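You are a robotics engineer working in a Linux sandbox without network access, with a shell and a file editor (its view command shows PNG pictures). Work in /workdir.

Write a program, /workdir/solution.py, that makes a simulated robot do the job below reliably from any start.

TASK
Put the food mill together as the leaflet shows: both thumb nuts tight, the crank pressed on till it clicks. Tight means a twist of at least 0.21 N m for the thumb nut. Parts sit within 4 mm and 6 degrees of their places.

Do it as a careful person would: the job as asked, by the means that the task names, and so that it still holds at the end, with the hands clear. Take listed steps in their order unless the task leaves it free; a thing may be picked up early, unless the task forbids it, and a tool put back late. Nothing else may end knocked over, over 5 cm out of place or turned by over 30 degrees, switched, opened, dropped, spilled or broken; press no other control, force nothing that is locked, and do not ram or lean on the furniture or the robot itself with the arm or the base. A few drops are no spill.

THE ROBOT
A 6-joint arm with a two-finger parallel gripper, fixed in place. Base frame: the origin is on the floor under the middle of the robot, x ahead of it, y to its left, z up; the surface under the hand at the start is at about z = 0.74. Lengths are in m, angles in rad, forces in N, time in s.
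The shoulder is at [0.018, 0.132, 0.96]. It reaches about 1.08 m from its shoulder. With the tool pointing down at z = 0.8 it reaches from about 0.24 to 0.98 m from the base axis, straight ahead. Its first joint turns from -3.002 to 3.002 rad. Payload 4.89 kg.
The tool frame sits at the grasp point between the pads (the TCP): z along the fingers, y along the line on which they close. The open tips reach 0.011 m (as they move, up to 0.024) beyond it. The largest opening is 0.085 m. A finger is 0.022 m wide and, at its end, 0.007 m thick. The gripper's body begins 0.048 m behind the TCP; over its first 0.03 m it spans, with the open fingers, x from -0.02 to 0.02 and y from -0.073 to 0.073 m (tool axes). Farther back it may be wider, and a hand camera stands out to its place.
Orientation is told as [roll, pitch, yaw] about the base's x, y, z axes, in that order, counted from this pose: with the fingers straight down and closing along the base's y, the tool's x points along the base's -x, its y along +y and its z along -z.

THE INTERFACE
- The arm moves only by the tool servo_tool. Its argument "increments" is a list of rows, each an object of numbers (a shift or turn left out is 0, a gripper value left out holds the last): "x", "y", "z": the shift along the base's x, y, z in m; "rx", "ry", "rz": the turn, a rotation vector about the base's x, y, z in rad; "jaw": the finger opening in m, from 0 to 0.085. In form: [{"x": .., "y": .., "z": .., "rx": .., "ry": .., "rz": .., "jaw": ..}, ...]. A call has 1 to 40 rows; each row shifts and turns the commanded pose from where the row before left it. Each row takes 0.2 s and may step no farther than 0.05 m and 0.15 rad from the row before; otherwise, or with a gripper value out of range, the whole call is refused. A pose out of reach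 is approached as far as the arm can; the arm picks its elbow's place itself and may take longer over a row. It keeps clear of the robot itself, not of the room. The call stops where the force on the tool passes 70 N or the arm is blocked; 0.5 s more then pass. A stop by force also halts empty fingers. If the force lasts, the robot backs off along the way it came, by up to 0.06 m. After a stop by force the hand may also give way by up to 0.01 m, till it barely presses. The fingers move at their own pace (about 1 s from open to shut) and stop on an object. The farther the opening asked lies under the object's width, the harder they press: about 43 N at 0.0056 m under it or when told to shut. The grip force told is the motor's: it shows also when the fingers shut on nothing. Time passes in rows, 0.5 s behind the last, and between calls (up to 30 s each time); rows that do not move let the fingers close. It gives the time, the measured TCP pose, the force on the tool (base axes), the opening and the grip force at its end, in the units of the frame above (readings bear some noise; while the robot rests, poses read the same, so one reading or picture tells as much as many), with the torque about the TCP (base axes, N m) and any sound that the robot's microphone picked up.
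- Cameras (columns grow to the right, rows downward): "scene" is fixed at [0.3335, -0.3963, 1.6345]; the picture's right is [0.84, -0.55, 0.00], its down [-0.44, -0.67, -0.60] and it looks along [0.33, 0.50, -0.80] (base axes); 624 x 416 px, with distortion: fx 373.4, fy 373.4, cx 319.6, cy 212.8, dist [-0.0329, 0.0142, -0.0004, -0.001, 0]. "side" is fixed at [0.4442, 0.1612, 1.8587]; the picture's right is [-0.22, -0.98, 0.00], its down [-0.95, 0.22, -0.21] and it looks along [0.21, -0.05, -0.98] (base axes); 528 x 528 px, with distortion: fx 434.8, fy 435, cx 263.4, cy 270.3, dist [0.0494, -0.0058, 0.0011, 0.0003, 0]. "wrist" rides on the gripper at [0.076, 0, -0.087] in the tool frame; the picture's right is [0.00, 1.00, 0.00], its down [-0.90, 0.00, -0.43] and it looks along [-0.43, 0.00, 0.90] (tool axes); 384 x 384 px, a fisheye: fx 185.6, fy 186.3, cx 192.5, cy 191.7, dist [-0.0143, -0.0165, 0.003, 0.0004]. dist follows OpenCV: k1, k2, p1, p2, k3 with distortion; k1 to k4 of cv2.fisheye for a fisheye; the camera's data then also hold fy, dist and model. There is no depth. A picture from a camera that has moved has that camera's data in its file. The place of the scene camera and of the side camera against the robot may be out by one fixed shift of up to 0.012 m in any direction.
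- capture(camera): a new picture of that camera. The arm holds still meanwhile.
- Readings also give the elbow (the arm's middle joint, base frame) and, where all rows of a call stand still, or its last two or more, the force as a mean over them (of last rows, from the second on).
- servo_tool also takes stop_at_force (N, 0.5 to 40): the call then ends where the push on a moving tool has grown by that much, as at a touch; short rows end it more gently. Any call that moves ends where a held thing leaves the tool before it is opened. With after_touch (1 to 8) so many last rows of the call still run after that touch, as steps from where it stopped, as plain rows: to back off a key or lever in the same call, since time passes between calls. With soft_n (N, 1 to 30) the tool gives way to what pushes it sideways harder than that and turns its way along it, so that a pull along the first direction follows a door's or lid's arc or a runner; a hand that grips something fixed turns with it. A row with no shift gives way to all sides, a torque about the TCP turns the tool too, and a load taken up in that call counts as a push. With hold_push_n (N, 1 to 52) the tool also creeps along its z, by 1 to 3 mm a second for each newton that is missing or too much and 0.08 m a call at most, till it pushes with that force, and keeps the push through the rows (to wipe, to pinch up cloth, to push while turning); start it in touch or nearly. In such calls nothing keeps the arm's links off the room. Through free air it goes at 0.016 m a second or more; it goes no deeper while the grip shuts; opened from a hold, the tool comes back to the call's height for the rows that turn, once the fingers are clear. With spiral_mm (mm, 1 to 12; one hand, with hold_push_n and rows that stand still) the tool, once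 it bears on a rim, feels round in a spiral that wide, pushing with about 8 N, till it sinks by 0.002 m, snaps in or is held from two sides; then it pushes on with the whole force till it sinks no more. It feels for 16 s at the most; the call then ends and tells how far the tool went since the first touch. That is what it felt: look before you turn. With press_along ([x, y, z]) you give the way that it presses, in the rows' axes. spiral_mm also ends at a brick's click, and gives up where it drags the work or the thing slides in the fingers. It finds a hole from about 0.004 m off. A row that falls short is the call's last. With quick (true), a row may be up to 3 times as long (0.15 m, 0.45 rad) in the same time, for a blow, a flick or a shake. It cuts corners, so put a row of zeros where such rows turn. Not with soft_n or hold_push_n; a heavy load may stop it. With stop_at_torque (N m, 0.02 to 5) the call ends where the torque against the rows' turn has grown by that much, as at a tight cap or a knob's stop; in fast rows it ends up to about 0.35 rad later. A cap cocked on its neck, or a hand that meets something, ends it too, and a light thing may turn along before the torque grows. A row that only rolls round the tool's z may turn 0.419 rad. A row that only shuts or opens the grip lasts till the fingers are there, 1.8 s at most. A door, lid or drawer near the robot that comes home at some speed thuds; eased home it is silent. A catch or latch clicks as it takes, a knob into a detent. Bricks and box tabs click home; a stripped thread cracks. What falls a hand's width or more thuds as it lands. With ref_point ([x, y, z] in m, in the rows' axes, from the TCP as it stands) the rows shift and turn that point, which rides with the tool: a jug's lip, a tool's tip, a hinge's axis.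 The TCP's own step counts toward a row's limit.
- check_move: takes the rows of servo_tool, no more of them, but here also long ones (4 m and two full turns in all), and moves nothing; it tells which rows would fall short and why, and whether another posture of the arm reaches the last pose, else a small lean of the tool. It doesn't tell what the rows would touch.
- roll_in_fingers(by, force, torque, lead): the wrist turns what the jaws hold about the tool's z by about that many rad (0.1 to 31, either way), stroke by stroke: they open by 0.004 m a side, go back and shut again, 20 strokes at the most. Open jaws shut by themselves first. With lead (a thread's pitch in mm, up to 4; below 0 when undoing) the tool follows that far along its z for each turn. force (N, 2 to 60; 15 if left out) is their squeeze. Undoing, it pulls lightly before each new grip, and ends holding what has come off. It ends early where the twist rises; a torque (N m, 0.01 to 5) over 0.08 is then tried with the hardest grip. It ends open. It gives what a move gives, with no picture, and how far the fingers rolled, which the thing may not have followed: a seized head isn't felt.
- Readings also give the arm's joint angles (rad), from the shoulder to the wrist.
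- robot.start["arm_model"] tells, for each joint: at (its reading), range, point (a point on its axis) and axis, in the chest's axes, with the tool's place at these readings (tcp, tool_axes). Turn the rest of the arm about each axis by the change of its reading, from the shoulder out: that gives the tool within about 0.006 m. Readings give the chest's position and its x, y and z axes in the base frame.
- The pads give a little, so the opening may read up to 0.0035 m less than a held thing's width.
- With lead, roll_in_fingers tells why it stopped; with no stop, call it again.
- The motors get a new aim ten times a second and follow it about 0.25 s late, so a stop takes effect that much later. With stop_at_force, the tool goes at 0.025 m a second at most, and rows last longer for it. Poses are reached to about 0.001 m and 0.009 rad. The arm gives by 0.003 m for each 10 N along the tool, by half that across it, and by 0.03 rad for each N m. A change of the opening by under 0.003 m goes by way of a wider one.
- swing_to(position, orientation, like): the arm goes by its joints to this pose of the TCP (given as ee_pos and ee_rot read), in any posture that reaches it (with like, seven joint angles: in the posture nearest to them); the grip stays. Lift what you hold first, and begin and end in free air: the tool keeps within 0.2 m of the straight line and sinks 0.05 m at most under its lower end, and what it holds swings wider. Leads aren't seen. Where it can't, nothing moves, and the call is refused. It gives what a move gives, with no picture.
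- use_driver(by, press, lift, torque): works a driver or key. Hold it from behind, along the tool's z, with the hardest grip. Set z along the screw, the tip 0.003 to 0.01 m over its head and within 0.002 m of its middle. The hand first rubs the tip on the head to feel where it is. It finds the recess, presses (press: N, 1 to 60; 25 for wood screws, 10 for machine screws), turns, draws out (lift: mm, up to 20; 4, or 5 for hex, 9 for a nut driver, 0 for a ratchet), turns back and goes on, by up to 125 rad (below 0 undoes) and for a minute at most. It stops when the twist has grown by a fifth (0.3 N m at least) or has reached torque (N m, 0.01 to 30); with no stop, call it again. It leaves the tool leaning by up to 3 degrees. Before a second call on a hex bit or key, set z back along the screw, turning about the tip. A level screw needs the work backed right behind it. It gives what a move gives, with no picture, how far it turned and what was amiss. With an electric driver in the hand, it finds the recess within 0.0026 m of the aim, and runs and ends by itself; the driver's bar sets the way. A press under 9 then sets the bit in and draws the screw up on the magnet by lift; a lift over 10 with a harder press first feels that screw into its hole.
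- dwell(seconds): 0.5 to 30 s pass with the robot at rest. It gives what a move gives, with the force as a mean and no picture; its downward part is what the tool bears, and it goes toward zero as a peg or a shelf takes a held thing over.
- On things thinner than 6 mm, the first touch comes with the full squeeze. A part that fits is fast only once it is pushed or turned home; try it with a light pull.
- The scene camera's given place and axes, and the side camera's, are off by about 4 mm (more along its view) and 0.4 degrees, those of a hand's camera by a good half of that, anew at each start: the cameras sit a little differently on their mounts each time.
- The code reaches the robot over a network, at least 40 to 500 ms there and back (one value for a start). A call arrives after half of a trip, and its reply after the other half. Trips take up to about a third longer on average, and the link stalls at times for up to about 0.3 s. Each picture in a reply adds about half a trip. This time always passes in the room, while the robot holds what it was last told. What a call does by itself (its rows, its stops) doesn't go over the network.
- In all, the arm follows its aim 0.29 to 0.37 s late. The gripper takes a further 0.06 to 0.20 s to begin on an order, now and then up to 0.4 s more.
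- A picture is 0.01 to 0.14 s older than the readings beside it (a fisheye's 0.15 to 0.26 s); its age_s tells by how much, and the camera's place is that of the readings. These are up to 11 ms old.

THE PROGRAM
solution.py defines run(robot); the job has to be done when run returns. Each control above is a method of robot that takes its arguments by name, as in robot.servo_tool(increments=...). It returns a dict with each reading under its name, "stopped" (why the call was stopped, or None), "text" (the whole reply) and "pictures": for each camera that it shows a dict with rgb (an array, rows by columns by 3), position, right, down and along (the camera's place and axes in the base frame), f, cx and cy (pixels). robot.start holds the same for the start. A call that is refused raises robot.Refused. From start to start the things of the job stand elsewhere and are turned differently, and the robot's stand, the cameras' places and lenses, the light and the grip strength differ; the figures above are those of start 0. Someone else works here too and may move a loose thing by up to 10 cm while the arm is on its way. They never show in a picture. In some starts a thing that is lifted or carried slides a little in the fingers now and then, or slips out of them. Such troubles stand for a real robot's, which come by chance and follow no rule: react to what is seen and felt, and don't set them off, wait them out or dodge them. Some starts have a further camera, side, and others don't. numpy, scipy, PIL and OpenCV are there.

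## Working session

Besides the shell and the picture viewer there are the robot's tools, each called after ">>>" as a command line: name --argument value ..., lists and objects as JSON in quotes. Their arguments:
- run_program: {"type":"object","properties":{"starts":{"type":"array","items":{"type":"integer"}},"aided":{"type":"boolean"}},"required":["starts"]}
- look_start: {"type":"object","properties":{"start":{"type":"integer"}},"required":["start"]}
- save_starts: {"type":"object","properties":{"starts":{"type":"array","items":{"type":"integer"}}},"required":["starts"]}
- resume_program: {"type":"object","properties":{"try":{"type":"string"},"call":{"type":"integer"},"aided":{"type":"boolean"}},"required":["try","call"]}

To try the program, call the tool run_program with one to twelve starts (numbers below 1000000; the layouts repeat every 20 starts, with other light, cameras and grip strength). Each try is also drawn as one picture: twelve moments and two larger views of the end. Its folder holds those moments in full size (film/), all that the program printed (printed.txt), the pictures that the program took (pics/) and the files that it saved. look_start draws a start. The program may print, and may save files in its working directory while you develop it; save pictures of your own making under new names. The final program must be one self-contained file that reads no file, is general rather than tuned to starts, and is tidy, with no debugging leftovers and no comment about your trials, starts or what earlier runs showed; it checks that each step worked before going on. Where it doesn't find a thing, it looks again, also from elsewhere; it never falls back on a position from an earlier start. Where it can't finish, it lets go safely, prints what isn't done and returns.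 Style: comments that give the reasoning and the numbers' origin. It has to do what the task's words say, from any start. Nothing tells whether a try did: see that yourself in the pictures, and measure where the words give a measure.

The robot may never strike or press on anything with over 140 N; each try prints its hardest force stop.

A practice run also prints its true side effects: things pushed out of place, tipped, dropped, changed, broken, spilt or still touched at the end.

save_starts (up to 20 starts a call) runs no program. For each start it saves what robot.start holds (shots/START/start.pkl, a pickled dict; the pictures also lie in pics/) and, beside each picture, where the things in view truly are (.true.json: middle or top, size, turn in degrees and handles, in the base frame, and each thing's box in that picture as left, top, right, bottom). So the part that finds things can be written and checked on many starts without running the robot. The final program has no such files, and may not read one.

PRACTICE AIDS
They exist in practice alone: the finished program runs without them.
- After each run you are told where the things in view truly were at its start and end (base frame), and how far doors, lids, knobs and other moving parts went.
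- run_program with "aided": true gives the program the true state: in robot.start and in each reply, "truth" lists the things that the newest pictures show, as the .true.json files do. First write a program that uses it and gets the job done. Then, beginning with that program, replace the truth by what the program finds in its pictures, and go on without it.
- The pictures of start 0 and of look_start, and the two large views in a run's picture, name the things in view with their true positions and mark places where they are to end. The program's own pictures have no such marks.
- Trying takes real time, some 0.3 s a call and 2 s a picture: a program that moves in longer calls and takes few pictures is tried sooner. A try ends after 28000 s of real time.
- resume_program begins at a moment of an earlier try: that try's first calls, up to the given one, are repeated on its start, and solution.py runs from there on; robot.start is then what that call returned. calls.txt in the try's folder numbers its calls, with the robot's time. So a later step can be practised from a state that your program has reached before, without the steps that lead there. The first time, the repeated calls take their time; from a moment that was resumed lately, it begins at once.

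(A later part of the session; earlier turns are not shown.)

```bash
cd /workdir && cat src/60_bench.py src/65_eyes.py
```

```text
# --------------------------------------------------------------- the table

# Heights over the table: of a board, of the other things that have no model, and of the tallest part.
BOARD, CLUTTER, TALLEST = 0.011, 0.055, 0.17
# From the first height the hand camera shows a quarter of the table; under the second the wrist clears the shelf.
OVERVIEW, CEILING = 0.24, 0.34
HEADROOM = 0.022
# The walls stand 0.22 m behind the leaflet's foot and 0.72 m to its side; this leaves 3 to 4 cm.
BACK_WALL, SIDE_WALL = 0.19, 0.68
HOUSING = 0.065
# A true match agrees by 0.6 or more, the best chance match by under 0.5. A shape as large
# as the stand, or one that is tried at a single place, hardly reaches 0.25 by chance.
PRESENT, LIKELY, SURE = 0.3, 0.42, 0.5


class Thing:
    def __init__(self, kind):
        self.kind, self.name, self.shape = kind, kind.name, kind.shape
        self.at = None       # its pose, while it is loose and its place is known
        self.seated = None   # its pose on the stand, once it is part of the mill
        self.misses = []     # poses of the hand at which it could not be gripped

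    @property
    def centre(self):
        return apply(self.at, self.shape.centre)

    @property
    def skin(self):
        return apply(self.at, self.shape.skin)


class Bench:
    """Knows where things are, and moves the hand about among them.

    The mill begins as the bare stand; each part that is put on becomes a piece of its shape.
    """

    def __init__(self, robot):
        self.arm = Arm(robot)
        self.level = 0.74
        self.table = None
        self.leaflet, self.mill = Thing(LEAFLET), Thing(STAND)
        self.mill.seated = pose()
        self.parts = [Thing(kind) for kind in (BOWL, HOPPER, DISC, ROTOR, BAR, NUT, NUT, CRANK)]
        self.fittings = np.zeros((0, 3))   # points on the boards and the dish
        self.held = self.hold = None       # the part in the fingers, and its pose in the tool frame

    def placed(self, but=None):
        return [thing for thing in [self.leaflet, self.mill] + self.parts
                if thing.at is not None and thing not in (self.held, but)]

    def obstacles(self, but=None):
        return np.vstack([np.zeros((0, 3))] + [thing.skin for thing in self.placed(but)])

    def off_walls(self, points, room):
        """Which points keep so much room from the walls, as far as those are known."""
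        if self.table is None:
            return np.ones(len(points), bool)
        x, y, _ = apply(inverse(self.table), points).T
        return (x + room < BACK_WALL) & (abs(y) + room < SIDE_WALL)

    def housings(self, hand):
        """The middles of the wrist's three housings; None if the hand is out of reach or too near a wall."""
        angles = self.arm.solve(hand) if hand[2, 3] < self.level + CEILING else None
        if angles is None:
            return None
        wrist = np.vstack([self.arm.forward(angles)[2][3:5], apply(hand, Z * -0.242)])
        camera_and_palm = apply(hand, [(0.04, 0, -0.1), (0, 0, -0.04)])
        return wrist if self.off_walls(np.vstack([wrist, camera_and_palm]), HOUSING).all() else None

    def clearance(self, hand, opening, points):
        """The least gap between the hand and the points or the table; below 0 if the arm can't be there."""
        wrist = self.housings(hand)
        if wrist is None:
            return -1.0
        heights = apply(hand, box_corners(hand_boxes(opening)))[..., 2] - self.level
        # Only the pads and their backings may go lower than a board.
        return min(heights.min(), heights[4:].min() - BOARD, room_round(hand, opening, points),
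                   wrist[:, 2].min() - self.level - CLUTTER - HOUSING,
                   norm(points - wrist[:, None]).min(initial=1) - HOUSING)

    def relief(self, floor=CLUTTER):
        """A map of the heights of all things, in cells of 1 cm."""
        points, tops = self.obstacles(), np.full((300, 300), self.level + floor)
        np.maximum.at(tops, cells(points), points[:, 2])
        return tops

    def rise(self, hand, relief, berth=0.02):
        """How far a pose must rise for the hand and its load to be over everything within the berth."""
        corners = box_corners(hand_boxes(self.arm.opening if self.held else OPEN))
        body = ((corners[:, None] + corners[:, :, None]) / 2).reshape(-1, 3)
        if self.held:
            body = np.vstack([body, apply(self.hold, self.held.shape.skin[::5])])
        body, wrist = apply(hand, body), self.housings(hand)
        if wrist is not None:
            underside = HOUSING * unit(lattice(1.5, 1, (-0.6,)))
            body = np.vstack([body, *(wrist[:, None] + underside)])
        tops = ndimage.maximum_filter(relief, 1 + 2 * round(berth / 0.01))
        return max(0, (tops[cells(body)] + HEADROOM - body[:, 2]).max())

    def within_reach(self, hand, relief):
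        """The pose, lifted over what is there and drawn in (or out) till the arm can be there; else None."""
        way = self.arm.outward(hand[:3, 3]) * np.sign(0.55 - norm(hand[:2, 3] - self.arm.base[:2]))
        for shift in np.arange(0, 0.25, 0.02):
            tried = pose(way * shift) @ hand
            tried = raised(tried, self.rise(tried, relief, 0.03))
            if self.housings(tried) is not None:
                return tried
        return None

    def crosses_mill(self, path):
        """Whether a load would pass over the mill for nothing. What fell in under the bar could not be got out."""
        if not self.held:
            return False
        distances = norm((np.array(path) @ self.hold - self.mill.at)[:, :2, 3])
        return distances.min() < min(0.08, distances[[0, -1]].min() - 0.01)

    def route(self, target):
        """A way that rises once and sinks once; bowed where that keeps it lower, in reach or off the mill."""
        arm, options = self.arm, []
        way = arm.sweep(target)
        unfound = self.mill.at is None or any(part.at is None and part.seated is None for part in self.parts)
        relief = self.relief(TALLEST if unfound and gap(arm.aim, target)[0] > 0.22 else CLUTTER)
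        for bow, bearing in ((0, 0), (0.06, 180), (0.12, 180), (0.2, 180), (0.08, 0), (0.18, 90), (0.18, -90)):
            path = [pose(turn(Z * bearing * DEG) @ arm.outward(hand[:3, 3]) * bow * np.sin(share)) @ hand
                    for hand, share in zip(way, np.linspace(0, np.pi, len(way)))]
            places = np.array([hand[:3, 3] for hand in path])
            # Away from its ends the way keeps 10 cm off, as things may have been moved that far.
            berths = 0.02 + 0.4 * norm(places[:, None, :2] - places[[0, -1], :2]).min(1).clip(0, 0.2)
            needed = places[:, 2] + [self.rise(hand, relief, berth) for hand, berth in zip(path, berths)]
            tops = np.minimum(np.maximum.accumulate(needed), np.maximum.accumulate(needed[::-1])[::-1])
            path = [raised(hand, up) for hand, up in zip(path, tops - places[:, 2])]
            faults = sum(self.housings(hand) is None for hand in path) + 0.2 * self.crosses_mill(path)
            options.append((faults + tops.max() + 0.4 * bow, path))
            if not faults and tops.max() < places[[0, -1], 2].max() + 0.03:
                break
        path = min(options, key=lambda option: option[0])[1]
        return [arm.aim] + [hand for hand in path if self.housings(hand) is not None] + [target]

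    def travel(self, target, jaw=None):
        path = self.route(target)
        rows = [hand for a, b in zip(path, path[1:]) if sum(gap(a, b)) > 1e-5 for hand in straight(a, b, 0.048)]
        if not self.arm.follow(rows, jaw=jaw, rest=REST):
            raise Setback('the arm stopped on its way')


def cells(points):
    return tuple(np.round(points[:, :2] / 0.01 + 150).astype(int).clip(0, 299).T)


# ----------------------------------------------------------------- looking

class Eyes(Bench):
    """Finds things with the hand camera."""

    def __init__(self, robot):
        super().__init__(robot)
        # Each survey is taken from slightly other places, and so sees behind other things.
        self.staggers = itertools.cycle((0, 0.05, -0.08, 0.09, -0.04))

    def look(self):
        """A picture of the hand camera that knows what the hand holds."""
        view = self.arm.look()
        if self.held:
            view.load = [(self.held.shape, self.arm.pose @ self.hold)]
        return view

    def look_from(self, hands):
        """Pictures from those of the poses that the arm can come near to."""
        views = []
        for hand in hands:
            hand = self.within_reach(hand, self.relief())
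            if hand is not None:
                self.travel(hand, jaw=None if self.held else OPEN)
                views.append(self.look())
        if not views:
            raise Setback('no place to look from is within reach')
        return views

    def find_table(self):
        """Finds the leaflet. It stands at the back of the table, in the middle, and so gives the table's frame."""
        arm = self.arm
        views = [View(arm.robot.start['pictures']['scene'])]
        # The scene camera is aimed at the work, so it tells roughly in which direction to look.
        eye, along = views[0].eye, views[0].frame[:3, 2]
        ahead = arm.outward(eye + along * (self.level - eye[2]) / along[2])
        tiles = lattice(1.2, TILE, (self.level,))
        tiles = tiles[(tiles @ ahead > 0.45) & (norm(tiles[:, :2]) < 1.15)] + arm.base
        facing = LEAFLET.usual[LEAFLET.usual[:, :, 0] @ ahead > np.cos(50 * DEG)]
        for bearing in (0, -25, 25, None):
            for score, at in self.leads(self.leaflet, facing, tiles, views, 20):
                if score > (PRESENT if bearing is None else LIKELY):
                    self.leaflet.at, self.table = at, pose((*at[:2, 3], 0), at[:3, :3])
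                    return
            if bearing is not None:
                lookout = arm.base + turn(Z * bearing * DEG) @ ahead * 0.45 + Z * (self.level + OVERVIEW)
                views = self.look_from([arm.upright(lookout)]) + [arm.look('scene')]
        raise Setback('the leaflet is not to be seen')

    def survey(self):
        """Pictures of the whole table, in two rows that keep well away from the walls at its ends."""
        spots = [(-0.27, y) for y in (0.3, 0.07, -0.16, -0.39)] + [(-0.05, y) for y in (-0.39, -0.18, 0.05, 0.28)]
        if apply(inverse(self.table), self.arm.aim[:3, 3])[1] < 0:
            spots = spots[3::-1] + spots[:3:-1]
        stagger = next(self.staggers)
        lookouts = apply(self.table, [(x - abs(stagger), y + stagger, self.level + OVERVIEW) for x, y in spots])
        views = self.look_from([self.arm.upright(lookout) for lookout in lookouts])
        self.leaflet.at = fit(LEAFLET.shape, self.leaflet.at, views, (12, 8, 6, 4, 3, 2, 1), LEVEL)
        # The leaflet's drawings must not be taken for the parts.
        for view in views:
            view.cover(apply(self.leaflet.at, LEAFLET.shape.corners))
        return views

    def table_tiles(self):
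        """Places all over the table, at a height between its top and that of the boards."""
        tiles = lattice(0.6, TILE, (self.level + BOARD / 2,))
        return apply(self.table, tiles[(tiles[:, 0] > -0.58) & (tiles[:, 0] < BACK_WALL)])

    def leads(self, thing, rotations, tiles, views, tries=50):
        """(agreement, pose) matches for a thing, the best first, where no other thing is."""
        others, found = cKDTree(self.obstacles(but=thing)), []
        for view in views:
            view.screens = []
        for score, at in search(thing.shape, rotations, tiles, views, tries, FREE if thing in self.parts else LEVEL):
            skin = apply(at, thing.shape.skin)
            overlap = np.mean(others.query(skin, distance_upper_bound=3 * MM)[0] < 3 * MM)
            if overlap < 0.3 and skin[:, 2].min() > self.level - 0.03 and self.off_walls(skin, HOUSING).any():
                # Things of the job are seldom where the downward hand can't reach them.
                far = thing in self.parts and norm((at[:3, 3] - self.arm.base)[:2]) > 0.98
                found.append((score * (0.85 if far else 1), at))
        return sorted(found, key=lambda lead: -lead[0])

    def take_stock(self):
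        """Surveys the table, notes the likely place of everything, and calibrates the hand camera."""
        if self.table is None:
            self.find_table()
        things = [self.mill] + self.parts
        for thing in things:
            thing.at = None
        views = self.survey()
        for thing in things:
            for score, at in self.leads(thing, thing.kind.usual, self.table_tiles(), views)[:1]:
                note(thing.name, score, at[:3, 3])
                if score > (PRESENT if thing is self.mill else LIKELY):
                    thing.at = at
        if self.mill.at is None:
            raise Setback('the stand is not to be seen')
        self.calibrate(views)
        self.find_fittings(views)

    def calibrate(self, far_views):
        """Finds how the hand camera sits on its mount, from pictures of the stand all round."""
        stand, centre = self.mill, self.mill.centre
        views = self.look_from([self.arm.upright(centre, yaw * DEG) @ spin(Y * lean * DEG) @ pose((-0.03, 0, -0.14))
                                for yaw, lean in ((-140, 15), (-70, -15), (0, -20), (70, 20), (140, -15))])
        if not self.find_near(stand, centre, views):
            raise Setback('the stand is no longer there')
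        unmoved = norm((stand.centre - centre)[:2]) < 8 * MM
        stand.at = fit_mount(stand.shape, stand.at, views + far_views if unmoved else views)
        note('mount', self.arm.mount[:3, 3], turn_vector(self.arm.mount[:3, :3]), 'stand', stand.at[:3, 3], unmoved, [round(edge_agreement(stand.shape, stand.at, [view]), 2) for view in views])
        if min(edge_agreement(stand.shape, stand.at, [view]) for view in views) < PRESENT:
            self.arm.mount = np.eye(4)
            raise Setback('the pictures of the stand do not agree')
        self.level = stand.at[2, 3]

    def find_fittings(self, views):
        """Notes the two boards, the pegs on one of them and the dish, which can all be in the fingers' way."""
        found = []
        for kind in (PLANK, PLANK, DISH):
            tiles = [tile - Z * BOARD / 2 for tile in self.table_tiles()
                     if all(norm(tile - at[:3, 3]) > 0.15 for _, at in found)]
            found += [(kind.shape, at) for score, at in search(kind.shape, kind.usual, tiles, views, 20, SLIDING)[:1]
                      if score > PRESENT]
        racks = [at @ spin(Z * flip) for shape, at in found if shape is PLANK.shape for flip in (0, np.pi)]
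        racks.sort(key=lambda at: edge_agreement(PEGS, at, nearest_views(views, at[:3, 3], 4)))
        note('fittings', len(found), [round(edge_agreement(PEGS, at, nearest_views(views, at[:3, 3], 4)), 2) for at in racks], [at[:2, 3] for at in racks[-1:]], [round(heading(at[:3, 0]) / DEG) for at in racks[-1:]])
        found += [(PEGS, at) for at in racks[-1:]]
        self.fittings = np.vstack([self.fittings] + [apply(at, shape.skin) for shape, at in found])

    def views_round(self, centre, radius, yaw=0.0):
        """Three close pictures of a place from different sides, with the hand turned about as yaw says.

        The camera is 76 mm from the TCP; the fingers hide nothing that lies right under it.
        """
        side, relief, options = 0.06 + 0.3 * radius, self.relief(), []
        for tried in np.arange(-135, 136, 45) * DEG:
            over = self.arm.upright(centre + Z * (0.07 + 0.5 * radius), tried)
            wanted = [over @ pose((x - 0.075, y, 0)) for x, y in ((0, side), (side, 0), (0, -side))]
            hands = [self.within_reach(hand, relief) for hand in wanted]
            shifts = sum(1 if b is None else gap(a, b)[0] for a, b in zip(wanted, hands))
            options.append((shifts + 0.01 * abs(tried - yaw), wanted))
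        hands = min(options, key=lambda option: option[0])[1]
        nearer_first = gap(self.arm.aim, hands[0])[0] < gap(self.arm.aim, hands[2])[0]
        return self.look_from(hands if nearer_first else hands[::-1])

    def screened(self, views, thing, centre):
        """The views, told of the other things near a place, which may hide a part of this one."""
        for view in views:
            view.screens = [(other.shape, other.at) for other in self.placed(but=thing)
                            if norm(other.centre - centre) < other.shape.radius + 0.12]
        return views

    def find_near(self, thing, centre, views):
        """Looks for a thing, in any attitude, within 18 cm of a place. Tells whether it is found."""
        leads, needed = [(0, None)], PRESENT if thing is self.mill else SURE
        for half, tries in ((TILE, 16), (3 * TILE, 40)):
            tiles = lattice(half, TILE) + (*centre[:2], self.level + BOARD / 2)
            if thing is not self.mill:
                # Over the stand, a part may have come to lie at any height.
                over = tiles[(abs(apply(inverse(self.mill.at), tiles)[:, :2]) < (0.13, 0.09)).all(1)]
                tiles = np.vstack([tiles] + [over + Z * height for height in np.arange(0.015, TALLEST, 0.015)])
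            leads += [(thing.kind.odds(at) * agreement(thing.shape, at, self.screened(views, thing, at[:3, 3])), at)
                      for _, at in self.leads(thing, thing.kind.anyhow, tiles, views, tries)[:6]]
            note('  near', thing.name, [(round(s, 2), at[:3, 3].round(4).tolist(), round(tilt_of(at) / DEG)) for s, at in sorted(leads[1:], key=lambda l: -l[0])[:2]])
            score, at = max(leads, key=lambda lead: lead[0])
            if score > needed + 0.1:
                break
        if score > needed:
            thing.at = at
        return score > needed

    def likely_places(self, thing):
        """Where to look for a thing: twice at its last place, then at the best matches of new surveys."""
        if thing.at is not None:
            yield from [thing.centre] * 2
        tried = []
        for most in (3, 7):
            for _, at in self.leads(thing, thing.kind.anyhow, self.table_tiles(), self.survey(), 80):
                centre = apply(at, thing.shape.centre)
                if len(tried) < most and all(norm(centre - other) > 0.05 for other in tried):
                    tried.append(centre)
                    yield centre

    def locate(self, thing):
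        """Measures a thing's pose from close by, and gives the pictures."""
        for centre, yaw in zip(self.likely_places(thing), itertools.cycle((0, 90 * DEG, -90 * DEG))):
            for _ in range(3):
                views = self.views_round(centre, thing.shape.radius, yaw)
                if not self.find_near(thing, centre, views):
                    break
                if norm(thing.centre - centre) < 0.03:
                    return views
                centre = thing.centre
            if thing is not self.mill:
                thing.at = None
        raise Setback(f'the {thing.name} is not to be seen')
```

```bash
cd /workdir && cat src/70_hands.py
```

```text
# ---------------------------------------------------------------- handling

# The last stretch to a part, which is gone slowly and ends at a touch.
HOVER = 0.055
STEEPEST = 65 * DEG


class Hands(Eyes):
    """Picks parts up and sets them down."""

    def __init__(self, robot):
        super().__init__(robot)
        self.grasp = self.picked_at = None
        self.free_spots = []

    def crowding(self, hand, opening):
        """A cost for fingers at a board, a peg or the dish. It bars nothing, as a slow touch does no harm."""
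        near = self.fittings[norm(self.fittings - hand[:3, 3]) < 0.08]
        return 3 * np.clip(0.7 - room_round(hand, opening, near) / (3 * MM), 0, 1.5)

    def effort(self, hands, opening, points):
        """A cost for passing through these poses: tight gaps, a lean and a wound-up wrist count against them."""
        room, lean = 1.0, angle_between(hands[0][:3, 2], -Z)
        for hand in hands:
            room = min(room, self.clearance(hand, opening, points)) if lean < STEEPEST else 0
            if room < 1 * MM:
                return np.inf
        return 0.015 / (room + 0.002) + self.crowding(hands[0], opening) + lean + 0.3 * abs(self.arm.solve(hands[0])[5])

    def grasps_for(self, part):
        """The (cost, grasp) pairs that can be reached where the part lies, the best first."""
        points, options = self.obstacles(), []
        misses = [miss @ spin(Z * flip) for miss in part.misses for flip in (0, np.pi)]
        for grasp in part.kind.grasps:
            hand = part.at @ grasp.hand
            cost = self.effort([hand @ pose(Z * -back) for back in (0, 0.03, HOVER)], grasp.opening, points)
            if cost < np.inf:
                # Whatever stopped the fingers once would stop a like grasp too.
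                cost += sum(3 * np.exp(-norm(np.divide(gap(hand, miss), (0.04, 0.7))) ** 2) for miss in misses)
                options.append((cost + grasp.cost + self.crowding(hand, grasp.width), grasp))
        return sorted(options, key=lambda option: option[0])

    def best_place(self, part, places, hold, opening, limit=np.inf):
        """The least cost under the limit, and its place (else None), for setting down a part held thus."""
        points, best = self.obstacles(but=part), (limit, None)
        for place in places:
            hand = place @ inverse(hold)
            if angle_between(hand[:3, 2], -Z) < best[0]:
                way = [hand, hand @ pose(Z * -HOVER), raised(hand, 0.04), raised(hand, 0.08)]
                best = min(best, (self.effort(way, opening, points), place), key=lambda option: option[0])
        return best

    def best_grasp(self, part, options, places, least):
        """The cost, and the grasp (None if none costs under least), that best suits one of the places too."""
        best = None
        for cost, grasp in options:
            more, place = self.best_place(part, places, inverse(grasp.hand), grasp.opening, least - cost)
            if place is not None:
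                least, best = cost + more, grasp
        note('  grasp', least, best and part.kind.grasps.index(best), best and round(angle_between((part.at @ best.hand)[:3, 2], -Z) / DEG))
        return least, best

    def spare_places(self, part, upright):
        """Poses for a small part where a larger one stood level, and where nothing lies now.

        It stands upright, or lies with its top toward the robot, from where a leaning hand can stand it up.
        """
        shape, points, places = part.shape, self.obstacles(but=part), []
        axis = part.at[:3, 2]
        on_side = turn(-Z * heading(axis)) @ swing(axis, axis * (1, 1, 0)) @ part.at[:3, :3]
        for spot in self.free_spots:
            if shape.radius < 0.07 and norm((points - spot)[:, :2]).min() > shape.radius + 0.02:
                facing = [turn(Z * (heading(self.arm.base - spot) + off * DEG)) @ on_side for off in (-45, 0, 45)]
                for rotation in lying((part.kind.rest, 0, 12)) if upright else facing:
                    # A leaning finger may touch down up to 4 mm before the part does.
                    foot = rotation @ shape.centre * (1, 1, 0) + Z * ((shape.corners @ rotation[2]).min() - 4 * MM)
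                    places.append(pose(spot - foot, rotation))
        return places

    def recheck(self, part, views):
        """Adds a picture from where the hand is, which must still show the part in its place."""
        views += self.screened([self.look()], part, part.centre)
        at = fit(part.shape, part.at, views, (2, 1.5, 1, 1))
        note('  hover', at[:3, 3], round(tilt_of(at) / DEG, 1), round(edge_agreement(part.shape, at, views[-1:]), 2), mark(part, at, self))
        if edge_agreement(part.shape, at, views[-1:]) < PRESENT:
            raise Setback(f'the {part.name} is no longer where it was')
        part.at = at

    def pick(self, part, grasp, views):
        arm, self.grasp = self.arm, grasp
        self.travel(part.at @ grasp.hand @ pose(Z * -HOVER), jaw=grasp.opening)
        part.misses.append(part.at @ grasp.hand)
        self.recheck(part, views)
        hand = part.at @ grasp.hand
        if not arm.feel(hand, 4, 0.03):
            arm.move(arm.aim @ pose(Z * -1.2 * MM), rest=REST)
        self.recheck(part, views)
        # A shallow grip is put up with only when others have failed.
        if gap(arm.aim, hand)[0] > min(1 + 2 * len(part.misses), 8) * MM:
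            raise Setback(f'the fingers met something at the {part.name}')
        arm.grip(0)
        self.held, self.hold, self.picked_at = part, inverse(arm.pose) @ part.at, arm.aim
        self.hold[1, 3] -= apply(self.hold, grasp.tips)[1]
        self.check_grip()
        arm.feel(raised(arm.aim, 0.035), 12)
        if gap(arm.aim, self.picked_at)[0] < 0.01:
            self.let_go()
            raise Setback(f'the {part.name} does not lift')
        self.regard()
        part.misses.clear()
        if part.kind in (BOWL, HOPPER, DISC) and tilt_of(part.at) < 3 * DEG:
            self.free_spots.append(part.at[:3, 3])

    def gripping(self):
        """Whether the opening suits the held part; the pads give by up to 3.5 mm."""
        return abs(self.arm.opening - self.grasp.width) < min(4 * MM, 0.65 * self.grasp.width)

    def check_grip(self):
        if not self.gripping():
            raise Setback(f'the {self.held.name} is not in the fingers as it should be')

    def regard(self):
        """Measures how the part sits in the fingers, and gives the picture."""
        self.check_grip()
        view, shape, hand = self.look(), self.held.shape, self.arm.pose
        count, pivot = int(np.clip(5 * shape.radius / MM, 90, 600)), hand @ pose(Z * 0.015)
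        before = hand @ self.hold

        def merit(at):
            # One picture leaves some freedom; the part is taken to have moved no more than it shows.
            moved = inverse(pivot) @ at @ inverse(before) @ pivot
            doubt = norm(moved[:3, 3] * (20, 20, 10)) + 0.6 * gap(pose(), moved)[1]
            return edge_agreement(shape, at, [view], count) - min(0.15, doubt)

        def fitted(at):
            return fit(shape, at, [view], (4, 3, 2, 2, 1.5, 1, 1), PINCHED, count, pivot)

        def best_of(slides):
            fits = [fitted(pivot @ pose((x * MM, 0, z * MM), turn(Y * angle * DEG)) @ inverse(pivot) @ before)
                    for x, z, angle in slides]
            return max(before, *fits, key=merit)

        down_x, _, down_z = -hand[2, :3]
        best = best_of([(0, 0, -3), (0, 0, 3)] + [(way * down_x, way * down_z, 0) for way in (0, 4, 8, 12)])
        wide = merit(best) < SURE
        if merit(best) < SURE:
            far = best_of(itertools.product((-6, 0, 6), (-3, 2, 7), (-24, -16, -9, -4, 0, 4, 9, 16, 24)))
            best = max(best, fitted(far), key=merit)
        note('  hold', (1e3 * apply(inverse(pivot) @ best @ inverse(before), pivot[:3, 3])).round(1), (hand[:3, :3].T @ turn_vector(best[:3, :3] @ before[:3, :3].T) / DEG).round(1), 'edge %.2f -> %.2f' % (merit(before), edge_agreement(shape, best, [view], count)), 'WIDE' * int(wide), mark(self.held, best, self))
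        self.hold = inverse(hand) @ best
        view.load = [(shape, best)]
        return view

    def let_go(self):
        arm, part = self.arm, self.held
        part.at, self.held = arm.pose @ self.hold, None
        arm.grip(self.grasp.opening)
        arm.feel(arm.aim @ pose(Z * -0.045), 8, 0.03)

    def put_aside(self, upright=True):
        """Sets the held part on a free spot, or else puts it back where it was taken from."""
        part, hand = self.held, self.picked_at
        _, place = self.best_place(part, self.spare_places(part, upright), self.hold, self.grasp.opening)
        if place is not None:
            hand = place @ inverse(self.hold)
        self.travel(raised(hand, 0.035))
        self.check_grip()
        self.arm.feel(raised(hand, -0.015), 3, 2 * MM)
        self.let_go()

    def back_off(self):
        """After a setback: notes where a lost part should lie, and draws the hand clear."""
        arm, part = self.arm, self.held
        arm.follow([], rest=2 * REST)
        if part and not self.gripping():
            part.at, self.held = arm.pose @ self.hold, None
            part.at = raised(part.at, self.level - part.skin[:, 2].min())
            arm.grip(max(self.grasp.opening, arm.opening + 0.01))
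        arm.feel(raised(arm.aim, HOVER) if self.held else arm.aim @ pose(Z * -HOVER), 12, 0.03)
```

```bash
cd /workdir && cat src/80_job.py dev/spy.py dev/n1.py dev/env.py
```

```text
# -------------------------------------------------------------- assembling

# The studs are M8.
PITCH = 1.25
# Twists: the task's; that plus twice the scatter of a mean of six readings; and where to stop, to spare the thread.
TIGHT, SURELY_TIGHT, FIRM = 0.21, 0.28, 0.45


class Seat:
    """Where a part belongs on the stand, and how it gets there (all given in mm).

    gates are the (hole, thing, peg) triples that must meet on the way: a hole is a
    point of the part, a peg one of the other thing, and play the room between them.
    A part that is fastened stops proud of its place till then. One that is not
    guided could lie off the middle. shove is a last push along the stand.
    """

    def __init__(self, middle, gates=(), play=1.0, yaws=range(0, 360, 20), guided=True, fasten=None, proud=0, shove=0):
        self.middle, self.play, self.proud, self.shove = np.multiply(middle, MM), play * MM, proud * MM, shove * MM
        self.places = [pose(self.middle, turn(Z * yaw * DEG)) for yaw in yaws]
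        self.gates = [(np.multiply(hole, MM), thing, np.multiply(peg, MM)) for hole, thing, peg in gates]
        self.guided, self.fasten = guided, fasten


class Job(Hands):
    """Puts the parts on the stand."""

    def seats(self):
        """The seats in the leaflet's order. The heights are those of the parts stacked on the stand's plate."""
        _, _, disc, rotor = self.parts[:4]
        origin, posts, lengthwise = (0, 0, 0), (-POST_X, POST_X), (0, 180)
        shaft = [(origin, rotor, (0, 0, SHAFT_TOP))]

        def studs(height):
            return [((x, 0, height), self.mill, (x, 0, STUD_TOP)) for x in posts]

        return [Seat((0, 0, 14), guided=False),
                Seat((0, 0, 70), studs(EAR_HEIGHT), yaws=lengthwise),
                Seat((0, 0, 74.5), guided=False),
                Seat((0, 0, 79), [(origin, disc, (0, 0, BOSS_TOP))], 0.8, guided=False),
                # The crank's weight will lean the shaft toward its knob, so the bar's play is taken up the other way.
                Seat((0, 0, 135), shaft + studs(0), yaws=lengthwise, shove=-3),
                *(Seat((x, 0, 145), [(origin, self.mill, (x, 0, STUD_TOP))], 0.7, fasten=self.tighten, proud=7.5)
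                  for x in posts),
                Seat((0, 0, 164.5), shaft, 0.8, (0,), fasten=self.press, proud=4)]

    def places(self, seat):
        return [self.mill.at @ place for place in seat.places]

    def on_seat(self, part, seat, proud):
        """Whether a part sits in its place, or up to proud over it, with some of the task's 4 mm and 6 degrees to spare."""
        off = apply(inverse(self.mill.at), part.at[:3, 3]) - seat.middle
        # The lean of a part as small as a nut can't be told so closely; its stud keeps it upright.
        upright = tilt_of(part.at) < max(4.5 * DEG, 3 * MM / part.shape.radius)
        return upright and norm(off[:2]) < (3.8 if seat.guided else 2.8) * MM and -3 * MM < off[2] < proud + 3 * MM

    def fetch(self, part, seat, views):
        """Picks a part up so that it can be put on.

        Where that is awkward, it is first stood up on a free spot, or even just laid there.
        Each such detour counts as much as a very tight grasp, and more each time.
        """
        for detour in (5, 10, 20):
            options, upright = self.grasps_for(part), None
            cost, grasp = self.best_grasp(part, options, self.places(seat), np.inf)
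            for stand_up in (True, False):
                cost, better = self.best_grasp(part, options, self.spare_places(part, stand_up), cost - detour)
                if better:
                    grasp, upright = better, stand_up
            if grasp is None:
                break
            self.pick(part, grasp, views)
            if upright is None:
                return
            self.put_aside(upright)
            views = self.locate(part)
        raise Setback(f'the {part.name} cannot be gripped as it lies')

    def sight_mill(self, views):
        """Corrects the place of the mill; looks for it if it has been moved."""
        mill = self.mill
        at = fit(mill.shape, mill.at, self.screened(views, mill, mill.centre), (3, 2, 1.5, 1, 1), SLIDING, 900)
        old, new = (edge_agreement(mill.shape, tried, views, 900) for tried in (mill.at, at))
        note('  mill', len(views), (1e3 * (at[:3, 3] - mill.at[:3, 3])).round(1), round(heading((at @ inverse(mill.at))[:3, 0]) / DEG, 2), 'edge %.2f from %.2f' % (new, old), mark(mill, at, self))
        if new < PRESENT:
            self.locate(mill)
            raise Setback('the stand was not where it had been')
        # A single picture, half filled by the hand's load, is followed only as far as it matches better.
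        mill.at = at if len(views) > 1 else between(mill.at, at, np.clip(3 * (1 - old / new), 0, 1))

    def pairs(self, seat, place):
        """The holes, and the pegs that meet them, in the frame of the part at its place."""
        holes = np.array([hole for hole, _, _ in seat.gates])
        pegs = np.array([apply(inverse(place) @ self.mill.at @ thing.seated, peg) for _, thing, peg in seat.gates])
        return holes[abs(holes[:, 0] - pegs[:, :1]).argmin(1)], pegs

    def bring(self, seat):
        """Carries the part over the mill, and down to 9 mm over the first thing it will meet. Gives its place."""
        part, mill = self.held, self.mill
        _, place = self.best_place(part, self.places(seat), self.hold, self.grasp.opening)
        if place is None:
            self.put_aside()
            raise Setback(f'the {part.name} had to be gripped anew')
        low = 9 * MM
        if seat.gates:
            holes, pegs = self.pairs(seat, place)
            low += (pegs - holes)[:, 2].max()
        high = max(low + 0.02, mill.skin[:, 2].max() + HEADROOM - place[2, 3])
        on_mill = inverse(mill.at) @ place
        self.travel(raised(place, high) @ inverse(self.hold))
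        self.sight_mill([self.regard()])
        if not self.arm.feel(raised(mill.at @ on_mill, low) @ inverse(self.hold), 4, 0.03):
            raise Setback(f'the {part.name} met something over its place')
        self.sight_mill([self.regard()])
        return mill.at @ on_mill

    def thread(self, seat, place):
        """Feels the holes over their pegs, with light touches from above.

        Many guesses are kept of what the pictures got wrong (x, y, yaw). Each touch
        rules some out, and the next try suits the most that are left. A part with
        two outer holes is held 2 degrees aslant, so that they go on one by one.
        """
        arm = self.arm
        holes, pegs = self.pairs(seat, place)
        middle, long = holes.mean(0), len(holes) > 1
        slant = pose(middle) @ spin(Y * 2 * DEG * np.sign(self.hold[0, 0]) * long) @ pose(-middle)
        heights = (pegs - apply(slant, holes))[:, 2]
        order = np.argsort(-heights)
        holes, pegs, heights = holes[order], pegs[order], heights[order]
        # The robot's own spiral comes last, as its 8 N can drag the stand, and only
        # for a part that is held at its hole: any other would be levered out of true.
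        spiral = norm(holes - self.grasp.tips).max() < 0.02

        guesses = np.random.default_rng(0).standard_t(4, (2000, 3)) * (0.7 * MM, 0.7 * MM, 0.4 * DEG * long)
        guesses[0] = 0
        errors = guesses[:, None, :2] + guesses[:, None, 2:] * np.cross(Z, holes)[:, :2]
        suits = np.float32(norm(errors[:400, None] - errors).max(-1) < seat.play)
        odds, guess, gate = np.ones(len(guesses)), guesses[0], 0
        for touch in range(8 if spiral else 25):
            shift = (pegs[gate] - holes[gate])[:2] - guess[:2]
            hand = place @ pose((*shift, 0), turn(-Z * guess[2])) @ slant @ inverse(self.hold)
            arm.move(raised(hand, heights[gate] + 3 * MM), 0.01, rest=REST)
            if not arm.feel(raised(hand, heights[-1] - 8 * MM), 4 if spiral else 2, MM) and spiral and touch > 3:
                arm.follow([], rest=3, hold_push_n=5, spiral_mm=4, press_along=[0, 0, -1])
                arm.reset_aim()
            self.regard()
            misses = apply(inverse(place) @ arm.pose @ self.hold, holes) - pegs
            note('  peck', (1e3 * misses).round(1).tolist(), (1e3 * guess).round(1))
            if misses[:, 2].max() < -5 * MM:
                arm.move(arm.aim @ self.hold @ inverse(slant) @ inverse(self.hold), MM)
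                return
            gate = abs(misses[:, 2]).argmin()
            inside = norm(misses[:, :2] + errors) < seat.play
            odds *= np.where(inside[:, gate], 0.15, 1)
            if long and gate == len(holes) - 1:
                odds *= np.where(inside[:, gate - 1], 1, 0.3)
            guess = guesses[(suits @ odds).argmax()]
        raise Setback(f'the {self.held.name} did not go on')

    def lower(self, seat, place):
        """Lowers the part till it bears in its place."""
        arm = self.arm

        def off():
            return (arm.pose @ self.hold - place)[:3, 3]

        for force in range(3, 10):
            arm.feel(raised(arm.aim, -off()[2] - 4 * MM), force, 1.5 * MM)
            self.regard()
            note('  down', (1e3 * off()).round(1), round(tilt_of(arm.pose @ self.hold) / DEG, 1), arm.force, arm.torque)
            if off()[2] < seat.proud + force * MM:
                break
            # It binds on a peg: the hand gives way about as far as the arm and the pads are bent.
            arm.move(nudged(arm.aim, arm.aim[:3, 3], np.r_[0.25 * MM * arm.force[:2], MM, 0, 0, 0.03 * arm.torque[2]]))
        else:
            raise Setback(f'the {self.held.name} does not go down')
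        for _ in range(4):
            if seat.guided or norm(off()[:2]) < 0.8 * MM:
                break
            arm.feel(pose((place - arm.aim @ self.hold)[:3, 3] * (1, 1, 0) + Z * 0.3 * MM) @ arm.aim, 3)
            note('  centre', (1e3 * off()).round(1))
        if seat.shove:
            arm.move(raised(arm.aim, 1.5 * MM))
            arm.feel(pose(self.mill.at[:3, 0] * seat.shove) @ arm.aim, 2, 0.3 * MM)
            note('  shove', (1e3 * self.mill.at[:3, :3].T @ off()).round(1), arm.force)
            arm.feel(raised(arm.aim, -3 * MM), 2, 0.5 * MM)

    def inspect(self, part, seat, proud):
        """Checks by sight, with the hand away, that the part sits in its place."""
        views = self.views_round(part.centre, part.shape.radius)
        self.sight_mill(views)
        at = fit(part.shape, part.at, self.screened(views, part, part.centre))
        note('PLACED', part.name, (1e3 * apply(inverse(self.mill.at), at[:3, 3])).round(1), round(tilt_of(at) / DEG, 1), 'edge %.2f' % edge_agreement(part.shape, at, views), mark(part, at, self))
        if edge_agreement(part.shape, at, views) < LIKELY:
            raise Setback(f'the {part.name} is not where it was put')
        part.at = at
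        if not self.on_seat(part, seat, proud):
            raise Setback(f'the {part.name} does not sit right')

    def reach_over(self, point, opening):
        """Brings the upright fingers over a point, with room to roll. Gives the pose with their tips at it."""
        points = self.obstacles()
        hands = [self.arm.upright(point + Z * tip_reach(opening), yaw * DEG) for yaw in range(-90, 91, 30)]
        hand = min(hands, key=lambda hand: self.effort(
            [raised(hand, 0.02) @ spin(Z * roll) for roll in (0, -1, 1)], opening, points))
        self.travel(raised(hand, 0.03), jaw=opening)
        return hand

    def draw_up(self):
        """One slow stroke with the hardest grip, over two of the nut's flats. Gives the greatest twist that it bore.

        Gripping pads make the torque flutter by 0.08 N m, so only means of six readings count.
        """
        arm, twists, greatest = self.arm, [], 0
        arm.move(arm.aim @ spin(Z * -0.7), rest=REST)
        idle = np.mean([arm.twist(0) for _ in range(4)])
        arm.grip(0)
        while len(twists) < 48 and greatest < FIRM:
            twists.append(arm.twist(0.03) - idle)
            greatest = max(greatest, sum(twists[-6:]) / 6)
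        arm.grip(0.04)
        note('  twist', round(greatest, 2), len(twists), round(idle, 2), (100 * np.array(twists)).round().astype(int))
        return greatest

    def tighten(self, nut, seat):
        """Spins the nut down, two turns at a time, then draws it up and measures its twist.

        The robot's own stop can come from a single flutter, so it only tells when to begin with that.
        """
        # The tips start 5.5 mm over the bar, and follow the thread down by 2.5 mm.
        arm, hand = self.arm, self.reach_over(apply(self.mill.at, seat.middle + Z * 5.5 * MM), 0.04)
        twists = [0]
        for _ in range(10):
            if not arm.feel(hand, 5, 0.03):
                raise Setback(f'the fingers met something at the {nut.name}')
            if twists[-1] < TIGHT and arm.roll(4 * np.pi, force=15, torque=TIGHT, lead=PITCH):
                continue
            arm.move(hand)
            twists.append(self.draw_up())
            # A weak grip slips short of the firm twist; a second stroke then gives all that it can.
            if twists[-1] >= FIRM or min(twists[-2:]) > SURELY_TIGHT:
                print(f'The {nut.name} bears {max(twists):.2f} N m.')
                arm.move(raised(arm.aim, 0.04))
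                return
        raise Setback(f'the {nut.name} does not get tight')

    def press(self, crank, _seat):
        """Presses on the crank's hub with the shut finger tips, harder each time, till its click is heard."""
        hand = self.reach_over(apply(crank.at, Z * HUB_TOP * MM), 0)
        for force in (15, 25, 40):
            self.arm.feel(raised(hand, -0.04), force, 2 * MM)
            self.arm.move(raised(hand, 0.02))
            if 'snap' in self.arm.sounds or 'click' in self.arm.sounds:
                return
        raise Setback('the crank does not click')

    def put_on(self, part, seat):
        """Takes one part from wherever it is to its place, and makes it a piece of the mill."""
        if not self.held:
            views = self.locate(part)
            if not self.on_seat(part, seat, seat.proud):
                self.fetch(part, seat, views)
        if self.held:
            place = self.bring(seat)
            if seat.gates:
                self.thread(seat, place)
            self.lower(seat, place)
            self.let_go()
            self.inspect(part, seat, seat.proud)
        if seat.fasten:
            seat.fasten(part, seat)
            part.at = raised(part.at, apply(self.mill.at, seat.middle)[2] - part.at[2, 3])
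            self.inspect(part, seat, 0)
        part.seated, part.at = inverse(self.mill.at) @ part.at, None
        self.mill.shape = joined([(self.mill.shape, pose()), (part.shape, part.seated)])

    def persist(self, step, attempts):
        """Tries a step, which is told the number of the attempt, till it works."""
        for attempt in range(attempts):
            try:
                return step(attempt)
            except (Setback, self.arm.robot.Refused) as setback:
                print(f'Setback: {setback}.')
                self.back_off()
        raise Setback(f'{attempts} attempts have failed')

    def assemble(self):
        self.persist(lambda _: self.take_stock(), 3)
        for part, seat in zip(self.parts, self.seats()):
            def step(attempt):
                if self.held and attempt % 3 == 2:
                    self.put_aside()
                self.put_on(part, seat)

            self.arm.sounds = ''
            note('PART', part.name, dump(self))
            self.persist(step, 12)
            print(f'The {part.name} is on.')

    def withdraw(self):
        """Sets down whatever is in the fingers, and takes the hand up and away from the work."""
        try:
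            if self.held:
                self.put_aside()
            if self.mill.at is not None:
                spots = apply(self.table, [(-0.4, y, self.level + OVERVIEW + 0.05) for y in (-0.3, 0.3)])
                self.look_from([self.arm.upright(spots[norm(spots - self.mill.centre).argmax()])])
        except Setback as setback:
            print(f'The hand could not be taken away: {setback}.')
            if self.held:
                self.arm.feel(raised(self.arm.aim, -CEILING), 3)
                self.let_go()


def run(robot):
    job = Job(robot)
    try:
        job.assemble()
        print('The food mill is together: both thumb nuts are tight and the crank has clicked on.')
    except Setback as setback:
        left = ', '.join(part.name for part in job.parts if part.seated is None)
        print(f'Given up, as {setback}. Not done: {left}.')
    job.withdraw()

import pickle as _pk, time as _time, traceback as _tb
np.set_printoptions(precision=4, suppress=True, linewidth=200, legacy='1.25')
_USUAL = ('time_s', 'ee_pos', 'ee_rot', 'wrist_force', 'ft_torque', 'grip_width', 'grasp_force', 'joint angles', 'elbow', 'joints allow', 'chest ', 'taken', 'mean force')
_log = open('log.txt', 'w')
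import builtins as _b
def log(*a): _b.print(*a, file=_log, flush=True)
print = log
class Spy:
    def __init__(s, robot):
        s.r = robot; s.start = robot.start; s.Refused = robot.Refused; s.last = robot.start; s.n = 0; s.shots = []; s.tag = ''
    def __getattr__(s, name):
        def call(**kw):
            d = getattr(s.r, name)(**kw); s.n += 1
            if 'ee_pos' in d: s.last = d
            for c, p in d['pictures'].items():
                l = s.last
                s.shots.append(dict(p, cam=c, n=s.n, tag=s.tag, p=np.array(l['ee_pos']), R=Rotation.from_euler('xyz', l['ee_rot']).as_matrix() @ FINGERS_DOWN, jaw=l['grip_width'], truth=d.get('truth')))
            a = {k: v for k, v in kw.items() if k != 'increments'}
            if 'increments' in kw:
                a['n'] = len(kw['increments']); a['d'] = [round(sum(r.get(k, 0) for r in kw['increments']) * 1e3, 1) for k in 'xyz']
                if 'jaw' in kw['increments'][0]: a['jaw'] = round(kw['increments'][0]['jaw'], 4)
            log(f'#{s.n}', name[:5], a, *([d['time_s'], d['ee_pos'], 'F', d['wrist_force'], d.get('mean force', ''), 'T', d['ft_torque'], 'w', d['grip_width'], d['grasp_force']] if 'ee_pos' in d else []),
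                ' | '.join(l for l in d['text'].split('\n') if not l.startswith(_USUAL)))
            return d
        return call
_run = run
def run(robot):
    global SPY
    SPY = Spy(robot); t = _time.process_time()
    try: _run(SPY)
    except BaseException: log(_tb.format_exc()); _b.print('EXC', _tb.format_exc().splitlines()[-1])
    finally:
        _pk.dump(SPY.shots, open('shots.pkl', 'wb')); log('cpu', _time.process_time() - t)
note = log
def mark(thing, at, b):
    L = [(thing.name, at)] + ([(p.name, at @ p.seated) for p in b.parts if p.seated is not None] if thing is b.mill else [])
    SPY.shots[-1].setdefault('fits', []).extend(L); SPY.shots[-1]['mount'] = b.arm.mount.copy(); return ''
def dump(b):
    T = [b.leaflet, b.mill] + b.parts
    _pk.dump(dict(mount=b.arm.mount, level=b.level, table=b.table, things=[(t.at, t.seated) for t in T], aim=b.arm.aim, start=SPY.start, spots=b.free_spots), open(f'state{SPY.n}.pkl', 'wb')); return f'STATE {SPY.n}'
def resume(path):
    """makes the program go on from a dumped state"""
    d = _pk.load(open(path, 'rb')); init = Job.__init__; put = Job.put_on
    def make(b, robot):
        now = robot.start; robot.start = d['start']; init(b, robot); b.arm.read(now); b.arm.aim = d['aim']; b.arm.readings = 8
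        b.arm.mount = d['mount']; b.level = d['level']; b.table = d['table']; b.free_spots = d['spots']; robot.n = int(path.split('state')[-1][:-4])
        for t, (at, seated) in zip([b.leaflet, b.mill] + b.parts, d['things']):
            t.at, t.seated = at, seated
            if seated is not None and t is not b.mill: b.mill.shape = joined([(b.mill.shape, pose()), (t.shape, seated)])
    Job.__init__ = make; Job.take_stock = lambda *a: None; Job.put_on = lambda b, p, s: p.seated is None and put(b, p, s)
def drops(names, p=1.0, lo=0.1, hi=0.85):
    """practice: lets each of these parts fall once on its way to the mill"""
    follow, bring, rng, done, due = Arm.follow, Job.bring, np.random.default_rng(), set(), []
    def b(job, seat):
        if job.held.name in names and id(job.held) not in done:
            done.add(id(job.held))
            if rng.random() < p: due.append(rng.uniform(lo, hi))
        return bring(job, seat)
    def f(arm, poses, **kw):
        if not due or len(poses) < 3: return follow(arm, poses, **kw)
        follow(arm, poses[:max(1, int(due.pop() * len(poses)))]); log('FORCED DROP', arm.pose[:3, 3])
        follow(arm, [], jaw=arm.opening + 0.02, rest=2); follow(arm, [], jaw=0, rest=2); return False
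    Job.bring, Arm.follow = b, f
from env import *
def case(run,n):
    """the three close views before hover shot n, and the fitted pose"""
    S=[s for s in shots(run) if s['cam']=='wrist']; i=[k for k,s in enumerate(S) if s['n']==n][0]
    M=S[i]['mount']; return [toview(s,M) for s in S[i-3:i+2]], S[i]['fits'][0][1]
if __name__=='__main__':
    ims=[]
    for run,n in (('030_start80',295),('030_start86',247),('030_start88',368),('030_start91',236),('030_start86',None),('030_start80',None)):
        if n is None: n=[s['n'] for s in shots(run) if s.get('fits') and s['fits'][0][0]=='thumb nut'][0]
        V,at=case(run,n); ims+=[gam(draw(v,NUT.shape,at,200,0.022,dots=False),.8) for v in V]
    put('a',grid(ims,5))
import sys,pickle,glob,time,os
for f in sorted(glob.glob('/workdir/src/*.py')): exec(compile(open(f).read(),f,'exec'))
note=print; mark=lambda *a:""
from cam0 import Cam,zoom,gam,grid,put,truth
np.set_printoptions(precision=2,suppress=True,linewidth=200)
def shots(run): return pickle.load(open(glob.glob(f'/workdir/runs/{run}/shots.pkl')[-1],'rb'))
def toview(s,M=None): return View(s,M,pose(s['p'],s['R']),s['jaw']) if s['cam']=='wrist' else View(s)
def survey(k): return shots(f'00[78]_start{k+20}')
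def draw(v,shape,at,n=370,half=None,centre=None,count=300,dots=True):
    c=Cam(dict(rgb=v.rgb,position=v.eye,right=v.frame[:3,0],down=v.frame[:3,1],along=v.frame[:3,2],f=v.focal[0],fy=v.focal[1],cx=v.middle[0],cy=v.middle[1],dist=v.dist,model='fisheye' if v.fisheye else 'radial'))
    z=zoom(c,apply(at,shape.centre if centre is None else centre),half or shape.radius*1.05,n); im=gam(z.rgb).copy()
    p,_=shape.outline(apply(inverse(at),v.eye),count); p=apply(at,p)
    if dots:
      for q,ok in zip(z.proj(p),v.shows(v.project(p))):
        x,y=np.round(q).astype(int)
        if 0<=x<n-1 and 0<=y<n-1: im[y,x]=im[y+1,x]=(0,255,0) if ok else (255,0,255)
    return im
NAMES={'mill stand':'stand','pulp bowl':'bowl','mill hopper':'hopper','sieve disc':'disc','mill rotor':'rotor','bridge bar':'bar','thumb nut':'nut','mill crank':'crank'}
KINDS={k.name:k for k in (STAND,LEAFLET,BOWL,HOPPER,DISC,ROTOR,BAR,NUT,CRANK)}
def full(s,scale=2.6,dots=True,g=0.7):
    v=toview(s,s.get('mount')); im=gam(cv2.resize(v.rgb,None,fx=scale,fy=scale,interpolation=cv2.INTER_CUBIC),g).copy()
    for k,(n,at) in enumerate(s.get('fits',[]) if dots else []):
        p,_=KINDS[n].shape.outline(apply(inverse(at),v.eye),400); p=apply(at,p)
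        for q in (v.project(p)+.5)*scale-.5:
            x,y=np.round(q).astype(int)
            if 0<=x<im.shape[1]-1 and 0<=y<im.shape[0]-1: im[y:y+2,x:x+2]=(0,255,0) if k==0 else (0,200,255)
    cv2.putText(im,str(s['n']),(3,14),0,.5,(255,255,0)); return im
def shot(run,n): return [s for s in shots(run) if s['n']==n][0]
```

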